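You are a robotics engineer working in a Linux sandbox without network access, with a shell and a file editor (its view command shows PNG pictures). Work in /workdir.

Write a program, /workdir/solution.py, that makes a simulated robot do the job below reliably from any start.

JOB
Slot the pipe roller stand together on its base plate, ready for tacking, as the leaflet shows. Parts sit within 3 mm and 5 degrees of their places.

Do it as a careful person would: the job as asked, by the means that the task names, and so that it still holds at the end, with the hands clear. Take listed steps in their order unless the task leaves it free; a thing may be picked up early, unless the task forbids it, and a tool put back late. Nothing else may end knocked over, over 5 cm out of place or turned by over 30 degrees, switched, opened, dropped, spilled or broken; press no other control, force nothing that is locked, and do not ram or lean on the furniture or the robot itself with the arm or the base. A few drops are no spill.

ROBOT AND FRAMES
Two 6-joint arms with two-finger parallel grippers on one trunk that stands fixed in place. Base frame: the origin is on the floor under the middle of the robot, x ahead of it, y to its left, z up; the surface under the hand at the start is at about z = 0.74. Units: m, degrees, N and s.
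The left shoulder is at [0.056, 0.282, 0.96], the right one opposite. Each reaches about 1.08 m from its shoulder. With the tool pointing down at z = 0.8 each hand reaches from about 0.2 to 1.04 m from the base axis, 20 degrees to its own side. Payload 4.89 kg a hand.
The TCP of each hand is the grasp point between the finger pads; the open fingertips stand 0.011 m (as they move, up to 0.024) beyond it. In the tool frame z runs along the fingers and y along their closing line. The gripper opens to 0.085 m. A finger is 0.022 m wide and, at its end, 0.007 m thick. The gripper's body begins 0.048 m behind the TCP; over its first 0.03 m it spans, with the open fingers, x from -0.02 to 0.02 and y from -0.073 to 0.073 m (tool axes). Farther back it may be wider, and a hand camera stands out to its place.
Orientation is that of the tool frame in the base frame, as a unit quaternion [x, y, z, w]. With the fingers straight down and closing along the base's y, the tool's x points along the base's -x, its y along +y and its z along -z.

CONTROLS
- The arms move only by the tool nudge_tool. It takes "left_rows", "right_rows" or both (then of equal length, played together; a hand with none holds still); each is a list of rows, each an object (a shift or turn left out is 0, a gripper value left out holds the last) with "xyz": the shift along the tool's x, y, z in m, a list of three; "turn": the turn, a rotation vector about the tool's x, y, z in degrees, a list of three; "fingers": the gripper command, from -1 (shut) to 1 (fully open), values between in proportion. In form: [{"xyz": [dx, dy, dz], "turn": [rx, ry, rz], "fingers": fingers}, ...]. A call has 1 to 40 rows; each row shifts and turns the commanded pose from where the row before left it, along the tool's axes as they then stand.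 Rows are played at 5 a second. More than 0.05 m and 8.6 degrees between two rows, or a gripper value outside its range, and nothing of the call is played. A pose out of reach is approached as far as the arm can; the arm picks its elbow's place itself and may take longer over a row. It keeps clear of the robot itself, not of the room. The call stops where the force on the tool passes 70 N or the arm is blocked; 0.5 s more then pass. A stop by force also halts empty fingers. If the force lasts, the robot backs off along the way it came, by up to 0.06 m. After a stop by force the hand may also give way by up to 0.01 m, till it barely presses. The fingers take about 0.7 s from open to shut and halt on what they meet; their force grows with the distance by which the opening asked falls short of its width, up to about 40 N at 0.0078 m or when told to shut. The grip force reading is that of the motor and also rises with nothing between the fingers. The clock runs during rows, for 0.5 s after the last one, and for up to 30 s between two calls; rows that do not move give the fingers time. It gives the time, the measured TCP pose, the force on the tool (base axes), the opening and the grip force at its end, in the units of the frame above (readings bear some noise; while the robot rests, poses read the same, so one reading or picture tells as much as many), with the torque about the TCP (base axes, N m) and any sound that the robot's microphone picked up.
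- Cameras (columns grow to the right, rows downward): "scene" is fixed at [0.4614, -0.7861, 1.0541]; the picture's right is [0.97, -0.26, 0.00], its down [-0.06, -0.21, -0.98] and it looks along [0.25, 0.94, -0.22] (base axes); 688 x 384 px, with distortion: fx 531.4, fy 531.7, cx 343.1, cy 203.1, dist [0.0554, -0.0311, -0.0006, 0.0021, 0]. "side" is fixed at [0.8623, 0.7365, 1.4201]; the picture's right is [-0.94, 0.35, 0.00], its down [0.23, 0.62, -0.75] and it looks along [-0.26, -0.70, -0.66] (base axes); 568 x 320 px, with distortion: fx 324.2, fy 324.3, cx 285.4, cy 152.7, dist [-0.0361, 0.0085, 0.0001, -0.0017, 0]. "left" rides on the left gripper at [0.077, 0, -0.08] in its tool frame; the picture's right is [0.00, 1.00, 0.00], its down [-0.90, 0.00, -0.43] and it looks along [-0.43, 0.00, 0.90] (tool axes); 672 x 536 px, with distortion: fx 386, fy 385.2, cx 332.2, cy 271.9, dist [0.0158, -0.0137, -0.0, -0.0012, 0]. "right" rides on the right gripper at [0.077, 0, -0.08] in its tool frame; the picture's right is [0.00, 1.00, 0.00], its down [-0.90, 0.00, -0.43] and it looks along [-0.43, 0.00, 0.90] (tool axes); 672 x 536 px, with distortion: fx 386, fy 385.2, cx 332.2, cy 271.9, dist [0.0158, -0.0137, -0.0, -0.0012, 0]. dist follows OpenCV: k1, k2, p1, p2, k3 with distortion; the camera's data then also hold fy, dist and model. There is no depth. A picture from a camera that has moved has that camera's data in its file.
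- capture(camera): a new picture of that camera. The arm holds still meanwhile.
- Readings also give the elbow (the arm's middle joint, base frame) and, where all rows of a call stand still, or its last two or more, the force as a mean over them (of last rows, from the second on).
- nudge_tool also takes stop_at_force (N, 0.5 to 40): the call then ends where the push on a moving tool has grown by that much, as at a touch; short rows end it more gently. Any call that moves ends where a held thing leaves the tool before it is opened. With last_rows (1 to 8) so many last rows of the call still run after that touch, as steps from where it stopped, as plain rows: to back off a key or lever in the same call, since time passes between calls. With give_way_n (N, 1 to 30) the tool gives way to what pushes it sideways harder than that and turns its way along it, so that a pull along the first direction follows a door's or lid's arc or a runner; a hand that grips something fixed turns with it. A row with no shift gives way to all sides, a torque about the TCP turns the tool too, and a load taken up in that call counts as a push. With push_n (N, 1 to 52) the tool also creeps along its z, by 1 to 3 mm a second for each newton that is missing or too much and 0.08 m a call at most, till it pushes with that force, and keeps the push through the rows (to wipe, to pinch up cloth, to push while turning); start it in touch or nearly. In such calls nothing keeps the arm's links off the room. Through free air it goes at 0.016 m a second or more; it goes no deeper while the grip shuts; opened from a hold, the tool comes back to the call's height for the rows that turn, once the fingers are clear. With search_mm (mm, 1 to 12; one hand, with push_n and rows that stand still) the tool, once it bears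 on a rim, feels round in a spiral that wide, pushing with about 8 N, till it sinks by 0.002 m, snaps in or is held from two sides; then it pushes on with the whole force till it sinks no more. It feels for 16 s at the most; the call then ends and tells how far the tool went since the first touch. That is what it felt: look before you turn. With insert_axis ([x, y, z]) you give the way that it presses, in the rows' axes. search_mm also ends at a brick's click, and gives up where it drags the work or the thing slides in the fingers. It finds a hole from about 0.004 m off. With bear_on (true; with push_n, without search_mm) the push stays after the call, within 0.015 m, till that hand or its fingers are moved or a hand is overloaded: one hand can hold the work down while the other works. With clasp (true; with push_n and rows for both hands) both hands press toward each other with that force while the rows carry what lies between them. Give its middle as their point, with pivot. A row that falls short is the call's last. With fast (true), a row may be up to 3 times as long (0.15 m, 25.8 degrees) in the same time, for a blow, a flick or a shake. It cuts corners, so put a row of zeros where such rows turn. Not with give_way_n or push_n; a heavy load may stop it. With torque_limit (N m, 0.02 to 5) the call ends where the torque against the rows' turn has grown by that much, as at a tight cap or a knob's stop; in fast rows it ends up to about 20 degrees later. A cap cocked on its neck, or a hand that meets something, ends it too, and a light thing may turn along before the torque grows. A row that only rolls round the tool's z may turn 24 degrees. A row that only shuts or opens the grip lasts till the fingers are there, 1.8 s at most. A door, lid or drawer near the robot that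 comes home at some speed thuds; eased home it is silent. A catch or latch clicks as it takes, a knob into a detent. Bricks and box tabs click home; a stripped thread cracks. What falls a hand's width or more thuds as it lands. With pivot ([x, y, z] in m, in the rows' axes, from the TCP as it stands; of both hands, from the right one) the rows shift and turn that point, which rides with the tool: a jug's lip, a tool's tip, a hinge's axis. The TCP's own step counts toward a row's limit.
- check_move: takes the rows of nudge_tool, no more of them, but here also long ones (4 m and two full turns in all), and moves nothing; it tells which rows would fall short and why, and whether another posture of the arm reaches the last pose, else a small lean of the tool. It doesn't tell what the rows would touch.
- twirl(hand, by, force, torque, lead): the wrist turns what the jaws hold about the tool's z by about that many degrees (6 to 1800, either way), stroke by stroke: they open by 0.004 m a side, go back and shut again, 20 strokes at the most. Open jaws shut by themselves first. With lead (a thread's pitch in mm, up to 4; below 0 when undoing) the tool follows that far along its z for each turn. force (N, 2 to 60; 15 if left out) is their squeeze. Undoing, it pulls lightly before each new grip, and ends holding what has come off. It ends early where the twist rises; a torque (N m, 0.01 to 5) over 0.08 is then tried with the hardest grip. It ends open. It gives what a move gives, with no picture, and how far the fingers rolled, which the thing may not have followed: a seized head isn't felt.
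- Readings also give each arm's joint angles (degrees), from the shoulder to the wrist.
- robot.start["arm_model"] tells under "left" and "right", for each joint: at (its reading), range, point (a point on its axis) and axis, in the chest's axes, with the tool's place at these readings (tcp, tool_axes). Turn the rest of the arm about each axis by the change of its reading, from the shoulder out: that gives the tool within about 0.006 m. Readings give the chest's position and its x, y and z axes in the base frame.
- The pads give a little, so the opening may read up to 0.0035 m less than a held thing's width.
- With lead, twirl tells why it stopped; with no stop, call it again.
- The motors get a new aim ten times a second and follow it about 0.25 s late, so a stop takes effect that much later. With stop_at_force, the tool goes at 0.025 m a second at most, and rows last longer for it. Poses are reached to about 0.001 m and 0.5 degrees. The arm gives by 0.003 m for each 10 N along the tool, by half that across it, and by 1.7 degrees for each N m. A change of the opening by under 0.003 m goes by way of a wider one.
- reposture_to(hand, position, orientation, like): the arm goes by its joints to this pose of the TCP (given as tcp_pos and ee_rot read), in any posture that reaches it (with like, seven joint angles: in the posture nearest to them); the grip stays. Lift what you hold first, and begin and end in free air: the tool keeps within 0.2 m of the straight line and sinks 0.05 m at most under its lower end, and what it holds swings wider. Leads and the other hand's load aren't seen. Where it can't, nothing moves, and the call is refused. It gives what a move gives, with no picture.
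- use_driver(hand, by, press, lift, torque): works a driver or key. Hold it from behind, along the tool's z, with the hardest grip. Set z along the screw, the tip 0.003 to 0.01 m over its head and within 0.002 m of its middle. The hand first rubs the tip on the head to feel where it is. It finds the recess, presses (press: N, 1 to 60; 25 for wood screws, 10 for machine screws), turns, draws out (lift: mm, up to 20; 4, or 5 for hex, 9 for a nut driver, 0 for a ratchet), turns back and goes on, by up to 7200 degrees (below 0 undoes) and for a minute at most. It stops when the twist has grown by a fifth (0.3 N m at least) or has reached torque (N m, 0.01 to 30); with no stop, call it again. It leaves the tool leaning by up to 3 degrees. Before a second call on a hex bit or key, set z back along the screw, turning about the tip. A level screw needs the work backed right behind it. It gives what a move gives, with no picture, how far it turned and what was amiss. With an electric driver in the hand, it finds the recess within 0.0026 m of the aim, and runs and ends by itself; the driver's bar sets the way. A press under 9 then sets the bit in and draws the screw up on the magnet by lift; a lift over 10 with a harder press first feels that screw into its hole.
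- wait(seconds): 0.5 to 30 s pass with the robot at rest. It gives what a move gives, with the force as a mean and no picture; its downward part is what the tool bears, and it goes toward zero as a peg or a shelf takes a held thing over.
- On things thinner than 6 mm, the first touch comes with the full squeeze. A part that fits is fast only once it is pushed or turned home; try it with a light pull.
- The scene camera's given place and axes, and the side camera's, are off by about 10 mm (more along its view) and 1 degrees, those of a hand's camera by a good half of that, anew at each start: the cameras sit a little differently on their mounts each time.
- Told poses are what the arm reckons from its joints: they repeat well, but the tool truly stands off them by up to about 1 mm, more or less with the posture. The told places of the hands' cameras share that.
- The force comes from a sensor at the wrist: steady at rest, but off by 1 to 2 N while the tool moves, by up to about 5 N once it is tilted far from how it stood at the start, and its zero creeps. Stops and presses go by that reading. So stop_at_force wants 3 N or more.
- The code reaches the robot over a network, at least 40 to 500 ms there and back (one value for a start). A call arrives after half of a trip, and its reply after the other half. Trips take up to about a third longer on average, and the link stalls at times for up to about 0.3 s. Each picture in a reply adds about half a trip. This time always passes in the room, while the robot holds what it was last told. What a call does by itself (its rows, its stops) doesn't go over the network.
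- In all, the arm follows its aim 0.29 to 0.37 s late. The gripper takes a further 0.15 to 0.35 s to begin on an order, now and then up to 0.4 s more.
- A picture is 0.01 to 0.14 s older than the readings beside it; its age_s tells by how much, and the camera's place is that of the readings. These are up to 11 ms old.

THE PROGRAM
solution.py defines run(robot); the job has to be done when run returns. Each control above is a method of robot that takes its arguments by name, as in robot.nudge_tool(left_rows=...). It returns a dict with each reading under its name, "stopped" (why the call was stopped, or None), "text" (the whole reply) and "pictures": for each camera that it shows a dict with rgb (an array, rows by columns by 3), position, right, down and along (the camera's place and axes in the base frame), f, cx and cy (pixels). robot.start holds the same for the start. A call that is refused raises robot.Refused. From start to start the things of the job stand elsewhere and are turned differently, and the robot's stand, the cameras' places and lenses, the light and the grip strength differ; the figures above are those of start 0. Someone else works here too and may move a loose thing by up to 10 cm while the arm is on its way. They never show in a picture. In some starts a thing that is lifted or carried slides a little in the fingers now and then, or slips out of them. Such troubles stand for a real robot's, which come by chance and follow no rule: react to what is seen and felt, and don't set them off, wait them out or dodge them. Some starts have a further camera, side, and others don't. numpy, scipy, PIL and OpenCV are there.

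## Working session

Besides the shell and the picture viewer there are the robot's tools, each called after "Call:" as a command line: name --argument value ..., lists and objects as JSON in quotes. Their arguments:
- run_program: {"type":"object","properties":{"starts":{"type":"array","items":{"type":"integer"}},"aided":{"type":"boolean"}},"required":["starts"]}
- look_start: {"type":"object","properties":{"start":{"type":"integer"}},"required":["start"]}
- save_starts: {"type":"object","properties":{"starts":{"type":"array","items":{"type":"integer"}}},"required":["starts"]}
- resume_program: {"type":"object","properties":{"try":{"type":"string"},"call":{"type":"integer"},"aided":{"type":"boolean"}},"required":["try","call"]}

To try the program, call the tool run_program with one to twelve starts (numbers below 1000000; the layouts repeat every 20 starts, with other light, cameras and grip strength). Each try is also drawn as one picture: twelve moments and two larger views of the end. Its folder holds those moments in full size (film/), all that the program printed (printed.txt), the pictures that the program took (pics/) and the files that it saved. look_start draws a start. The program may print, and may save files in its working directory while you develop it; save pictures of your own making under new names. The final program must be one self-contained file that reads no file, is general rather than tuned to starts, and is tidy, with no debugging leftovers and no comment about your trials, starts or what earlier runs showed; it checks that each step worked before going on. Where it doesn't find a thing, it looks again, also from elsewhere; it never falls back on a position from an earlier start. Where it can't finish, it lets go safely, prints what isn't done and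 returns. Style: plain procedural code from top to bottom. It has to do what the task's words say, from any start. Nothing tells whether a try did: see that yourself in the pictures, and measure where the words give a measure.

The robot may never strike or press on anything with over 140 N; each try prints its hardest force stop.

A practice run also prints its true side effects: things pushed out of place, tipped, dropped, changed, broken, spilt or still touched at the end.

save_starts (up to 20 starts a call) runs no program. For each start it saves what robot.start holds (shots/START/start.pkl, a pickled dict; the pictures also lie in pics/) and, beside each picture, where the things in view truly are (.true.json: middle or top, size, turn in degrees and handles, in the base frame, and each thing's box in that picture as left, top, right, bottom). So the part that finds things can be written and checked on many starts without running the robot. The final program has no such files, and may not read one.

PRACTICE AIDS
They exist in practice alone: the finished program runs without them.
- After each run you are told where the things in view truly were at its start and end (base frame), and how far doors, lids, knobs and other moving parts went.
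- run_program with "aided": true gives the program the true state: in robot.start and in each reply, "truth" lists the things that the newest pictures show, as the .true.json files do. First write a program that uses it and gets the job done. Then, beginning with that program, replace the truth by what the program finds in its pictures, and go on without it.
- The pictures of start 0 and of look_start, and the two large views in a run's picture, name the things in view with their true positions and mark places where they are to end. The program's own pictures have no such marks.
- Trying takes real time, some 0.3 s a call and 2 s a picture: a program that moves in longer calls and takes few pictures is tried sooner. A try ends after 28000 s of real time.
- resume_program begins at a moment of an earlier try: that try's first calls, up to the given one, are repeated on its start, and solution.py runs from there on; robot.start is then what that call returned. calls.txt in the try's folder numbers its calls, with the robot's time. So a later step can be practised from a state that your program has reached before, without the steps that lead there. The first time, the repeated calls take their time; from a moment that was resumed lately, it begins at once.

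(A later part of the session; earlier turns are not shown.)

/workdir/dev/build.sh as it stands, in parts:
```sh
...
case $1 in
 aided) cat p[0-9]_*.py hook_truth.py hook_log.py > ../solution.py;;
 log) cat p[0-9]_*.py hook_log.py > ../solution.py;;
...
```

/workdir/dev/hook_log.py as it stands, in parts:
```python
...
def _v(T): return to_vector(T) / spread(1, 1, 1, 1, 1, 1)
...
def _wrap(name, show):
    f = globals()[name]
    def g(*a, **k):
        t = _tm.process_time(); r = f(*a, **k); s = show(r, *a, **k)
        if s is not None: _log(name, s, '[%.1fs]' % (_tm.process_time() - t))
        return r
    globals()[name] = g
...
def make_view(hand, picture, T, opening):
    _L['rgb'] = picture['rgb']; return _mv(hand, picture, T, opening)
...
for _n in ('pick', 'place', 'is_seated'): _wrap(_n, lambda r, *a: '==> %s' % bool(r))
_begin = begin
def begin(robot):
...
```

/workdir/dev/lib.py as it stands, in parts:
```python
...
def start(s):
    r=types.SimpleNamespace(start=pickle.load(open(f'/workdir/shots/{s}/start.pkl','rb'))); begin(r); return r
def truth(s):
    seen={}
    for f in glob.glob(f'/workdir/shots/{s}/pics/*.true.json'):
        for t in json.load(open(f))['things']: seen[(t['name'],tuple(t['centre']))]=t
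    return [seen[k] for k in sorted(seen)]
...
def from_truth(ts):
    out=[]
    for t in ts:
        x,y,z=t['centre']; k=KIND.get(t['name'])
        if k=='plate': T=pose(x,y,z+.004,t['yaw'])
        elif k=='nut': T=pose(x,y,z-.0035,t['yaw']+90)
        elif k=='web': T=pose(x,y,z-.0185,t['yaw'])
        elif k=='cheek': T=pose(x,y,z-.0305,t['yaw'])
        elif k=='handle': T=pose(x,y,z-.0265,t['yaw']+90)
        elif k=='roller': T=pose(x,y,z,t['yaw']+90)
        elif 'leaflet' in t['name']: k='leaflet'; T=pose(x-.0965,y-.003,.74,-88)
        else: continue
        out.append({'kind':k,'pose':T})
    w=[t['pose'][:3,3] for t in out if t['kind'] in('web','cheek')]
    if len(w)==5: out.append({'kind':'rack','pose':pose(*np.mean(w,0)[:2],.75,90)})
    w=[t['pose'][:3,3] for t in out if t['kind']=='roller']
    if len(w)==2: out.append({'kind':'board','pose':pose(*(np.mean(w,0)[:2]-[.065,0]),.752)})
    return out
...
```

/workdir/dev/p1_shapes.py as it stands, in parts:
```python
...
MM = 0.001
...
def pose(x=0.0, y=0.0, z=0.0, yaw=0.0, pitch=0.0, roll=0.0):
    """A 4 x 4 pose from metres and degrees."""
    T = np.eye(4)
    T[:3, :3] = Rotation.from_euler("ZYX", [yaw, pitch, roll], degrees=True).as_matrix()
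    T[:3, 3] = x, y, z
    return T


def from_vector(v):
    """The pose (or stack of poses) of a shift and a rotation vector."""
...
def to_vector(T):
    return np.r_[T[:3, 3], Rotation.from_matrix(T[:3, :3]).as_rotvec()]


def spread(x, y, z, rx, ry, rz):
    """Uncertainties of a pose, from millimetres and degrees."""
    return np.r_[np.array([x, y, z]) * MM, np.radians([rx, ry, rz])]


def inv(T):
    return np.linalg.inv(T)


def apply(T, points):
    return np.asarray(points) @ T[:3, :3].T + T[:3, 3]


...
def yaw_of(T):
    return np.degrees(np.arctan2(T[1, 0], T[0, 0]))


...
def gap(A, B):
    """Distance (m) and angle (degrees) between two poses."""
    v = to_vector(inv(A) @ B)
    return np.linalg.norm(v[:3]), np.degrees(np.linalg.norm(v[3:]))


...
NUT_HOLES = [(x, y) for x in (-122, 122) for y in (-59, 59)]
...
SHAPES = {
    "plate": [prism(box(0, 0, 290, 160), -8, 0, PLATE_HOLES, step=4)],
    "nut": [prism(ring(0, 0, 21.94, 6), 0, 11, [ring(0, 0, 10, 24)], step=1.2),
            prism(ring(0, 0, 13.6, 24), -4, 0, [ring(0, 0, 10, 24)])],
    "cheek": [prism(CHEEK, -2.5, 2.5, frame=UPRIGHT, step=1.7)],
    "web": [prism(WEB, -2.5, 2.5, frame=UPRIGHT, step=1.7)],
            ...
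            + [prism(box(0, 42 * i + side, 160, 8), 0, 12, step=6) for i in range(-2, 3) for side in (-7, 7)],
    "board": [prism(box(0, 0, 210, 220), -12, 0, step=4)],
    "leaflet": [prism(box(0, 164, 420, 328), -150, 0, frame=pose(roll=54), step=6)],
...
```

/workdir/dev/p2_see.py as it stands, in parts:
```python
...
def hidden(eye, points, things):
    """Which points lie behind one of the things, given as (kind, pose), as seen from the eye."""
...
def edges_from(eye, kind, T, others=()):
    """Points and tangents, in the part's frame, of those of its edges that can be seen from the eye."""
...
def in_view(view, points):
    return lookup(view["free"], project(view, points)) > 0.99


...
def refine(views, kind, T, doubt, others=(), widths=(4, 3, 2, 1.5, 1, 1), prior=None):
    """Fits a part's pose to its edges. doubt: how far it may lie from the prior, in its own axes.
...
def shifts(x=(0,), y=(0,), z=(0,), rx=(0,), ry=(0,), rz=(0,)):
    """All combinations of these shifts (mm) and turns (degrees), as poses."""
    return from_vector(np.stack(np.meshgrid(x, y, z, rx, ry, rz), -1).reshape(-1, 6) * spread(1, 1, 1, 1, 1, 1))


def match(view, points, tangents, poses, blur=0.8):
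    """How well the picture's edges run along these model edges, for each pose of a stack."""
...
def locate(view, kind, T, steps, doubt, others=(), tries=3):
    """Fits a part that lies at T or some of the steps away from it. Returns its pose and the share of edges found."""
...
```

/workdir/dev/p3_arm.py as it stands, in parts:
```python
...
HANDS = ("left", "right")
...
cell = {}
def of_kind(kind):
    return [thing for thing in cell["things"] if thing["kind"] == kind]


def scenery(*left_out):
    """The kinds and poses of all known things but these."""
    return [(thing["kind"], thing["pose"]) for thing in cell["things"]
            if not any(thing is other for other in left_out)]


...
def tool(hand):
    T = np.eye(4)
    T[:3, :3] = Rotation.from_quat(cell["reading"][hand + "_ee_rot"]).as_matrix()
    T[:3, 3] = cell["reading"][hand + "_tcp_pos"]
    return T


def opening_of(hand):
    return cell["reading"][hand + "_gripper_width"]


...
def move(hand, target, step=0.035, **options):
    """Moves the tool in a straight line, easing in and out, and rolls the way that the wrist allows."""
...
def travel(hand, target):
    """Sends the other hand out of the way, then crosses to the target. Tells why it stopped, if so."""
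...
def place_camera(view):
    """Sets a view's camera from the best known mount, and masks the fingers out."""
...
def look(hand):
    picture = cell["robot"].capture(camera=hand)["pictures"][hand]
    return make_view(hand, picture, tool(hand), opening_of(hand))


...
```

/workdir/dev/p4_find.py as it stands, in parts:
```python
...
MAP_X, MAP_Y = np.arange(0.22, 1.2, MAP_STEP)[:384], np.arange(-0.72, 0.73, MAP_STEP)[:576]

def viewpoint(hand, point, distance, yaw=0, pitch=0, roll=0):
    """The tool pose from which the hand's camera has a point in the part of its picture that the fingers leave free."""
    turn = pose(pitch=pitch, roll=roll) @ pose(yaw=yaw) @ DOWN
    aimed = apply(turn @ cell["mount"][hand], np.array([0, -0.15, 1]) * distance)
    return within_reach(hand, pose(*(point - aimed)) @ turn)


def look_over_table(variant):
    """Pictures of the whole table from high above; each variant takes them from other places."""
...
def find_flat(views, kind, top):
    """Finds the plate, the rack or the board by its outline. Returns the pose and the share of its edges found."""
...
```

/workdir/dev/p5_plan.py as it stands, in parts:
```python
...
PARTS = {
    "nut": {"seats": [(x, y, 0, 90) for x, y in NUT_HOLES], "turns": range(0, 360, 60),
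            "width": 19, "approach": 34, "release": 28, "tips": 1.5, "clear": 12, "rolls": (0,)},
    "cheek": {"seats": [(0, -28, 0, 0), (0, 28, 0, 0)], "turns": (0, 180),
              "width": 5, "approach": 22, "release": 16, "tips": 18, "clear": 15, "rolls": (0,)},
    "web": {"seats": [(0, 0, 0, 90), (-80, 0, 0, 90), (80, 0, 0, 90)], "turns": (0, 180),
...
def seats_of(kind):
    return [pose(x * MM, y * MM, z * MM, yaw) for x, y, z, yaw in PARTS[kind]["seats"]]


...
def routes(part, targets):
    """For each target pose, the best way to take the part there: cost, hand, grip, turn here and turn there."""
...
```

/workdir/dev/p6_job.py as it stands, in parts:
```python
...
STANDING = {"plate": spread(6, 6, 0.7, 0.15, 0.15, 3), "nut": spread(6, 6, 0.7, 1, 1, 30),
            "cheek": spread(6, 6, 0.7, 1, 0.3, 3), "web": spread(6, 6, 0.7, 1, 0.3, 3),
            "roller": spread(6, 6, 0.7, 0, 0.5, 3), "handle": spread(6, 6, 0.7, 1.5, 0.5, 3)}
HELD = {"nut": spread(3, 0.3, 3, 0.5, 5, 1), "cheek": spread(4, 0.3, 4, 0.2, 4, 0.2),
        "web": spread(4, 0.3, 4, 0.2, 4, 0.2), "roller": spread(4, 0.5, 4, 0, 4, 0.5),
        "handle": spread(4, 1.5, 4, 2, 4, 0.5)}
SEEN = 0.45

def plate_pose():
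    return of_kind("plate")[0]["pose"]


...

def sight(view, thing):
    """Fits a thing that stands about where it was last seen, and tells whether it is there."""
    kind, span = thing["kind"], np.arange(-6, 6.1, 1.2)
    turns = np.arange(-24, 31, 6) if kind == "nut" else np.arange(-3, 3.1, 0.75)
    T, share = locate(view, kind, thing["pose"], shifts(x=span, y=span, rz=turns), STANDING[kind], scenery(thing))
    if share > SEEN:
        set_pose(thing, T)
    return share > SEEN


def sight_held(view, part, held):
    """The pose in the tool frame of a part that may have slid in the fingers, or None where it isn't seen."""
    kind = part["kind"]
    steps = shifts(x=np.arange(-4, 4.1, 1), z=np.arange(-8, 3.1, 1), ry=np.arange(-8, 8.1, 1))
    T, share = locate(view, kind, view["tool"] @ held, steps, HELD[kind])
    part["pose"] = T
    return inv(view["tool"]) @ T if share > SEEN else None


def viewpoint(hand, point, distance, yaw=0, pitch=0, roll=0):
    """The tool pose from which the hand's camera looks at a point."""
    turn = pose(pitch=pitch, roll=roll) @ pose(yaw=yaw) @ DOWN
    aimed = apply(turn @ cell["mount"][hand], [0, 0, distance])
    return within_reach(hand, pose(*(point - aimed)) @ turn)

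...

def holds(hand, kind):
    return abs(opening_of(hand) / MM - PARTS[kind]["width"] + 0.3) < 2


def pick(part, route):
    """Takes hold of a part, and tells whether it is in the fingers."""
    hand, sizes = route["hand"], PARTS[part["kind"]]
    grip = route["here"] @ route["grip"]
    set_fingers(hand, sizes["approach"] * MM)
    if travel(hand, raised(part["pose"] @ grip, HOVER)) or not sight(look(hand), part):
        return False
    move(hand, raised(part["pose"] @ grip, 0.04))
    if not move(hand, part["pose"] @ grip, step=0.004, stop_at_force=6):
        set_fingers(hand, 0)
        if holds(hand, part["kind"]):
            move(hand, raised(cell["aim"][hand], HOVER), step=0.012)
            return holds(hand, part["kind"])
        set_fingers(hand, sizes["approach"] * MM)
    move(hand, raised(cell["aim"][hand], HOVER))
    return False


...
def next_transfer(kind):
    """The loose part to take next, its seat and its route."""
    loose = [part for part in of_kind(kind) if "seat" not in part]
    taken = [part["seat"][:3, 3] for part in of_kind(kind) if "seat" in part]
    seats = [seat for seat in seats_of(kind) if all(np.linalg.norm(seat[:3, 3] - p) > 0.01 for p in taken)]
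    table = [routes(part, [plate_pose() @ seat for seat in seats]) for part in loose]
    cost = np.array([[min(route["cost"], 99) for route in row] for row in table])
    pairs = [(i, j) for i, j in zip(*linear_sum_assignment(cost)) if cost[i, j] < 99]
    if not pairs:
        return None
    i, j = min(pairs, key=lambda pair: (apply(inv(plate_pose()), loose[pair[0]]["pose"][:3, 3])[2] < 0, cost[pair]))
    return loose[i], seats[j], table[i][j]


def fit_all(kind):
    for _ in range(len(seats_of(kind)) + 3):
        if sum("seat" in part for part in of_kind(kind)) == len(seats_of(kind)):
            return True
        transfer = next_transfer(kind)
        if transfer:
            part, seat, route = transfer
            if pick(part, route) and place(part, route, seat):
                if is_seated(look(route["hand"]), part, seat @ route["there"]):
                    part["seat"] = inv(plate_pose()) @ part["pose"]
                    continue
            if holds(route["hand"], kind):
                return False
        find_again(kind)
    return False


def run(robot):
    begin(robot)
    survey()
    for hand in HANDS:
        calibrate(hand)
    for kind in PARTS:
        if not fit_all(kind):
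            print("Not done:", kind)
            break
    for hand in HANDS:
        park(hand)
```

View /tmp/a.png

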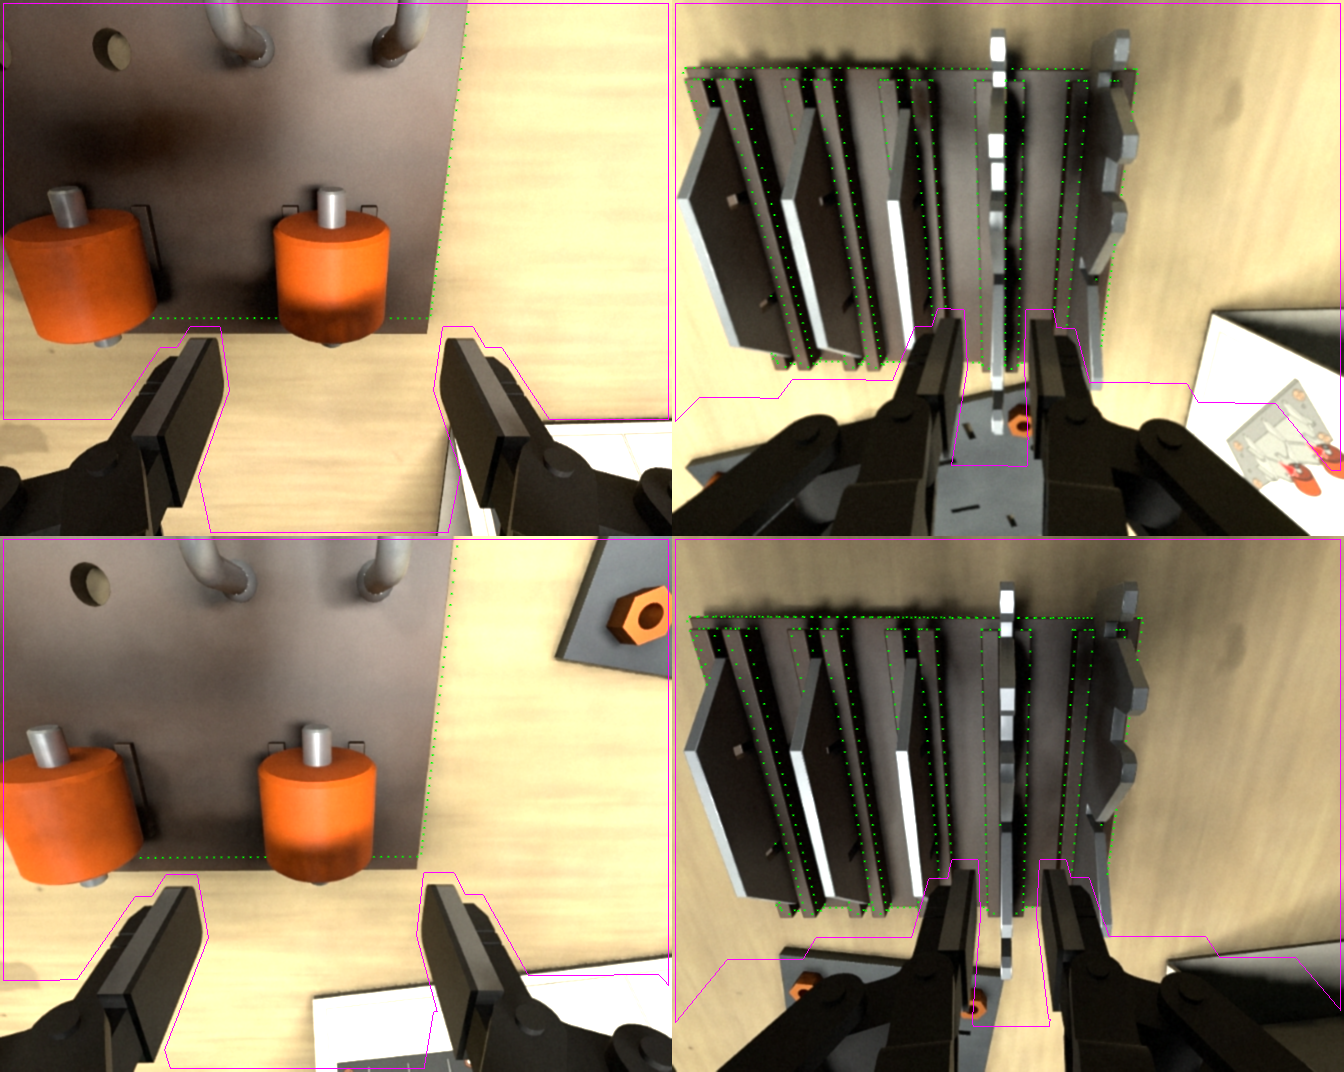

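```bash
cd /workdir/dev; sed -i 's/box(0, 0, 210, 220), -12/box(0, 0, 220, 220), -12/' p1_shapes.py; sed -i 's/\[.065,0\]/[.06,0]/' lib.py hook_truth.py
cat >> p4_find.py <<'E'


def note(kind, T):
    cell["things"].append({"kind": kind, "pose": T})


def forget(things):
    cell["things"] = [thing for thing in cell["things"] if not any(thing is other for other in things)]


def plate_pose():
    return of_kind("plate")[0]["pose"]


def set_pose(thing, T):
    """Notes where a thing is; the parts that sit on the plate go with it."""
    thing["pose"] = T
    for part in cell["things"]:
        if "seat" in part:
            part["pose"] = plate_pose() @ part["seat"]


def find_base(kind, views):
    """Finds the plate, the rack or the board, from elsewhere if these views don't show it."""
    top = {"plate": 8, "rack": 10, "board": 12}[kind] * MM
    for variant in range(1, 5):
        T, share = find_flat(views, kind, top)
        if share > (0.6 if kind == "plate" else 0.45):
            break
        views = look_over_table(variant)
    else:
        return False
    T = pose(*T[:2, 3], cell["table"] + top, yaw_of(T))
    if of_kind(kind):
        before = of_kind(kind)[0]
        set_pose(before, min((T, T @ pose(yaw=180)), key=lambda U: gap(U, before["pose"])[1]))
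    else:
        note(kind, T)
    return True


def find_leaflet(views):
    """Finds the leaflet, which the hands have to keep clear of."""
    places = pose(z=cell["table"]) @ shifts(x=np.arange(650, 1200, 7), y=np.arange(-400, 500, 14), rz=np.arange(-110, -69, 2))
    points, tangents = edges_from([0, -0.3, 0.5], "leaflet", np.eye(4))
    scores = sum(match(view, points[::5], tangents[::5], places, 3) for view in views)
    T, share, _ = refine(views, "leaflet", places[scores.argmax()], spread(15, 15, 2, 1, 1, 3), (), (8, 6, 4, 3, 2, 2))
    note("leaflet", T)
    return share


def calibrate(hand):
    """Finds how the camera truly sits on the hand, from several views of the plate."""
    plate, told, sightings = of_kind("plate")[0], cell["mount"][hand], []
    span, loose = np.arange(-16, 16.1, 2), spread(10, 10, 10, 2, 2, 3)
    for angles in ((0, 0, 0), (0, 20, 0), (-60, 0, 15), (-120, 0, 0), (0, -15, 0), (60, 0, -15), (120, 0, 0)):
        travel(hand, viewpoint(hand, plate_pose()[:3, 3], 0.26, *angles))
        view = look(hand)
        steps = shifts(x=span, y=span, z=(-8, -4, 0, 4, 8), rz=(-2, -1, 0, 1, 2))
        T = locate(view, "plate", plate_pose(), steps, loose, scenery(plate))[0]
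        T, share, _ = refine([view], "plate", T, loose, scenery(plate), (3, 2, 1.5, 1, 1, 1))
        if share < 0.6:
            continue
        sightings.append((view["tool"], inv(view["camera"]) @ T))
        level = pose(*T[:2, 3], cell["table"] + 8 * MM, yaw_of(T))

        def misfit(v):
            mount, place = told @ from_vector(v[:6]), level @ from_vector(v[6:])
            errors = [to_vector(inv(at) @ place @ inv(seen) @ inv(mount)) / spread(0.3, 0.3, 0.3, 0.1, 0.1, 0.1)
                      for at, seen in sightings]
            return np.r_[np.ravel(errors), v / np.r_[spread(6, 6, 6, 0.7, 0.7, 0.7), spread(50, 50, 1, 0.1, 0.1, 20)]]

        v = least_squares(misfit, np.zeros(12), x_scale=MM).x
        cell["mount"][hand] = told @ from_vector(v[:6])
        set_pose(plate, level @ from_vector(v[6:]))
    cell["calibrated"][hand] = len(sightings) >= 5 and np.abs(misfit(v)).max() < 6
    if not cell["calibrated"][hand]:
        cell["mount"][hand] = told
    return cell["calibrated"][hand]


def nearer_hand(point):
    return HANDS[bool(point[1] < 0)]


def find_in_holder(kind, variant):
    """Finds the parts of a kind that stand in the rack or on the board."""
    name = "rack" if kind in ("cheek", "web") else "board"
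    holder = of_kind(name)[0]
    hand = nearer_hand(holder["pose"][:3, 3])
    yaw, pitch = ((0, -18), (35, -12), (-35, -5))[variant % 3]
    travel(hand, viewpoint(hand, holder["pose"][:3, 3] + [0, 0, 0.02], 0.29, yaw, pitch))
    view = look(hand)
    span = np.arange(-8, 8.1, 2)
    T, share = locate(view, name, holder["pose"], shifts(x=span, y=span, rz=(-2, -1, 0, 1, 2)),
                      spread(8, 8, 0.7, 0.2, 0.2, 3), scenery(holder))
    if share > 0.4:
        holder["pose"] = T
    span = np.arange(-100, 100.1, 1.5)
    if name == "rack":
        layouts = [shifts(x=np.arange(-18, 18.1, 1.5), y=span, z=[6.5], rz=(-1, 0, 1))]
    else:
        layouts = [shifts(x=span, y=span, z=[25 if kind == "roller" else 0], rz=[turn]) for turn in (0, 90)]
    poses, scores = holder["pose"] @ np.vstack(layouts), []
    for layout in layouts:
        middle = holder["pose"] @ pose(z=layout[0, 2, 3], yaw=yaw_of(layout[0]))
        points, tangents = edges_from(view["camera"][:3, 3], kind, middle, [(name, holder["pose"])])
        sparse = slice(None, None, len(points) // 120 + 1)
        scores.append(match(view, points[sparse], tangents[sparse], holder["pose"] @ layout, 1.2))
    scores, span = np.concatenate(scores), np.arange(-2, 2.1, 1)
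    for _ in range(8):
        for other, U in scenery():
            if other in PARTS and other != "nut":
                scores[np.linalg.norm(poses[:, :2, 3] - U[:2, 3], axis=1) < 0.027] = -1
        if len(of_kind(kind)) >= len(PARTS[kind]["seats"]):
            break
        best = poses[scores.argmax()]
        T, share = locate(view, kind, best, shifts(x=span, y=span, rz=span), STANDING[kind], scenery(), 1)
        scores[np.linalg.norm(poses[:, :2, 3] - best[:2, 3], axis=1) < 0.008] = -1
        if share > 0.55:
            note(kind, T)


def ground_under(point):
    """The height of whatever a small thing would stand on here."""
    tops = [T[2, 3] for kind, T in scenery() if kind in ("plate", "rack", "board")
            and (np.abs(apply(inv(T), point)[:2]) < SHAPES[kind][0]["high"][:2]).all()]
    return max(tops, default=cell["table"])


def point_under(view, pixel, z):
    """The point at a height that a pixel shows."""
    fx, fy, cx, cy = view["lens"][:4]
    ray = cv2.undistortPoints(np.float32([[pixel]]), np.array([[fx, 0, cx], [0, fy, cy], [0, 0, 1]]),
                              np.array(view["lens"][4:], float))[0, 0]
    eye, ray = view["camera"][:3, 3], view["camera"][:3, :3] @ np.r_[ray, 1]
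    return eye + ray * (z - eye[2]) / min(ray[2], -0.05)


def copper_spots(view):
    """The middles of the nut-sized spots in a view that are redder than the table and no known thing."""
    redness = np.log((view["image"][..., 0] + 8) / (view["image"][..., 1] + 8))
    bright = (view["free"] > 0) & (view["level"] > np.median(view["level"][view["free"] > 0]))
    redness = (redness - np.median(redness[bright])) * view["free"]
    eye, spots = view["camera"][:3, 3], []
    for threshold in (0.2, 0.32, 0.45):
        mask = cv2.morphologyEx((redness > threshold).astype(np.uint8), cv2.MORPH_OPEN, np.ones((2, 2)))
        for left, top, width, height, area in cv2.connectedComponentsWithStats(mask)[2][1:]:
            pixel = left + width / 2 - 1, top + height / 2 - 1
            spot = point_under(view, pixel, cell["table"] + 8 * MM)
            spot = point_under(view, pixel, ground_under(spot) + 8 * MM)
            size = (spot - eye) @ view["camera"][:3, 2] / view["lens"][0] / MM
            if (area * size ** 2 > 70 and 12 < max(width, height) * size < 42
                    and MAP_X[0] < spot[0] < MAP_X[-1] and MAP_Y[0] < spot[1] < MAP_Y[-1]
                    and not hidden(eye, spot[None], scenery())[0]
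                    and all(np.linalg.norm(spot - other) > 0.006 for other in spots)):
                spots.append(spot)
    return spots


def find_nuts(views):
    """Finds the loose nuts that stand upright. Returns the places of the copper spots that are left over."""
    fits, span = [], np.arange(-4.5, 4.6, 1.5)
    for view in views:
        for spot in copper_spots(view):
            T = pose(*spot[:2], ground_under(spot) + 4 * MM)
            fits.append(locate(view, "nut", T, shifts(x=span, y=span, rz=np.arange(-24, 31, 6)),
                               STANDING["nut"], scenery(), 2))
    unclear = []
    for T, share in sorted(fits, key=lambda fit: -fit[1]):
        known = [nut["pose"][:3, 3] for nut in of_kind("nut")] + unclear
        if all(np.linalg.norm((T[:3, 3] - other)[:2]) > 0.018 for other in known):
            if share > 0.6 and len(of_kind("nut")) < len(NUT_HOLES):
                note("nut", T)
            else:
                unclear.append(T[:3, 3])
    return unclear


def survey():
    """Finds the plate, the leaflet and the holders, sets up both hand cameras and finds the parts."""
    views = look_over_table(0)
    if not find_base("plate", views):
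        return False
    find_leaflet(views[2::3])
    for hand in HANDS:
        if not (calibrate(hand) or find_base("plate", look_over_table(1)) and calibrate(hand)):
            return False
    for view in views:
        place_camera(view)
    for holder, kinds in (("board", ("roller", "handle")), ("rack", ("cheek", "web"))):
        if not find_base(holder, views):
            return False
        for kind in kinds:
            find_in_holder(kind, 0)
    find_nuts(views)
    return True


def find_again(kind, variant):
    forget([part for part in of_kind(kind) if "seat" not in part])
    if kind == "nut":
        views = look_over_table(variant)
        find_base("plate", views)
        find_nuts(views)
    else:
        find_in_holder(kind, variant)
E
python - <<'E'
s=open('p6_job.py').read()
a=s.index('def plate_pose():'); b=s.index('def sight(view, thing):'); s=s[:a]+s[b:]
a=s.index('def viewpoint('); b=s.index('def holds(hand'); s=s[:a]+s[b:]
a=s.index('def sight_held('); b=s.index('def holds(hand')
s=s[:a]+'''def sight_held(view, part, held):
    """The pose in the tool frame of a part that may have slid in the fingers, or None where it isn't seen."""
    kind, expected = part["kind"], view["tool"] @ held
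    steps = shifts(x=np.arange(-6, 6.1, 1), z=np.arange(-9, 3.1, 1), ry=np.arange(-8, 8.1, 1))
    slid, slid_share = locate(view, kind, expected, steps, HELD[kind])
    T, share = locate(view, kind, expected, shifts(x=np.arange(-2, 2.1, 0.5)), HELD[kind] * [0.4, 1, 0.03, 1, 0.05, 1])
    distance, angle = gap(T, slid)
    if (distance > 2.2 * MM or angle > 2) and slid_share > share + 0.02:
        T, share = slid, slid_share
    part["pose"] = T
    return inv(view["tool"]) @ T if share > SEEN else None


'''+s[b:]
s=s.replace('''    if not move(hand, part["pose"] @ grip, step=0.004, stop_at_force=6):
''','''    if any(not move(hand, part["pose"] @ grip, step=0.004, stop_at_force=7) for _ in range(2)):
''')
s=s.replace('''"cheek": spread(6, 6, 0.7, 1, 0.3, 3), "web": spread(6, 6, 0.7, 1, 0.3, 3),''','''"cheek": spread(6, 6, 0.4, 1, 0.2, 3), "web": spread(6, 6, 0.4, 1, 0.2, 3),''')
s=s.replace('''    T, share = locate(view, kind, thing["pose"], shifts(x=span, y=span, rz=turns), STANDING[kind], scenery(thing))
''','''    steps, doubt = shifts(x=span, y=span, rz=turns), STANDING[kind]
    if kind in ("cheek", "web"):  # seen edge-on, they show little of where they stand along their length
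        steps, doubt = shifts(y=span, rz=turns), doubt * [0.05, 1, 1, 1, 1, 1]
    T, share = locate(view, kind, thing["pose"], steps, doubt, scenery(thing))
''')
s=s.replace('''    table = [routes(''','''    if not loose:
        return None
    table = [routes(''')
s=s.replace("    for _ in range(len(seats_of(kind)) + 3):","    for attempt in range(len(seats_of(kind)) + 4):").replace("        find_again(kind)","        find_again(kind, attempt)")
s=s.replace('''    survey()
    for hand in HANDS:
        calibrate(hand)
''','''    if not survey():
        print("Not done: no survey")
        return
''')
open('p6_job.py','w').write(s)
s=open('hook_log.py').read()
s=s.replace("_begin = begin","""_wrap('find_flat', lambda r, v, k, t: '%s %s %.2f' % (k, None if r[0] is None else _v(r[0]), r[1]))
_wrap('find_leaflet', lambda r, v: '%s %.2f' % (_v(of_kind('leaflet')[0]['pose']), r))
_wrap('find_nuts', lambda r, v: '%s unclear %s' % ([(t['pose'][:3, 3] * 1000).round().tolist() for t in of_kind('nut')], [(p * 1000).round().tolist() for p in r]))
_wrap('find_in_holder', lambda r, k, v: '%s %s' % (k, [_v(t['pose'])[[0, 1, 2, 5]].round(1).tolist() for t in of_kind(k)]))
_begin = begin""")
open('hook_log.py','w').write(s)
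E
cat > t4.py <<'E'
from lib import *
for s in range(20):
    r=start(s); tt=from_truth(truth(s)); cell['things']=[t for t in tt if t['kind']!='nut']
    views=[make_view(h,r.start['pictures'][h],tool(h),opening_of(h)) for h in HANDS]
    t0=time.time(); un=find_nuts(views); N=np.array([t['pose'][:3,3] for t in tt if t['kind']=='nut'])
    vis=sum(any(in_view(v,n[None])[0] for v in views) for n in N)
    line=f"{s} vis {vis} found {[int(np.linalg.norm(N-t['pose'][:3,3],axis=1).min()*1000) for t in of_kind('nut')]} unclear {[int(np.linalg.norm(N-p,axis=1).min()*1000) for p in un]}"
    print(line,'%.1fs'%(time.time()-t0),flush=True)
E
python t4.py; ./build.sh log
```

```text
0 vis 4 found [4, 7, 6] unclear [] 0.3s
1 vis 2 found [3, 2] unclear [] 0.1s
2 vis 3 found [11, 14, 13] unclear [] 0.3s
3 vis 2 found [] unclear [] 0.0s
4 vis 3 found [8, 2] unclear [] 0.1s
5 vis 1 found [48, 1, 11] unclear [] 0.1s
6 vis 3 found [6, 6, 7] unclear [] 0.2s
7 vis 4 found [6, 7, 8, 5] unclear [] 0.4s
8 vis 2 found [12, 11, 12, 9] unclear [16, 368, 336] 0.4s
9 vis 4 found [12, 10, 5, 8] unclear [266, 245] 0.3s
10 vis 3 found [9, 9, 9] unclear [] 0.2s
11 vis 3 found [8, 10] unclear [] 0.2s
12 vis 4 found [2, 1, 2, 1] unclear [] 0.3s
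13 vis 1 found [13] unclear [] 0.1s
14 vis 2 found [8, 196] unclear [] 0.1s
15 vis 4 found [15, 11, 9, 11] unclear [353, 331] 0.3s
16 vis 3 found [2, 3] unclear [531, 505, 153, 8, 461] 0.3s
17 vis 3 found [6, 2, 9] unclear [] 0.2s
18 vis 4 found [7, 11, 10, 4] unclear [10] 0.3s
19 vis 4 found [2, 6, 3, 3] unclear [] 0.3s
1176 ../solution.py
```

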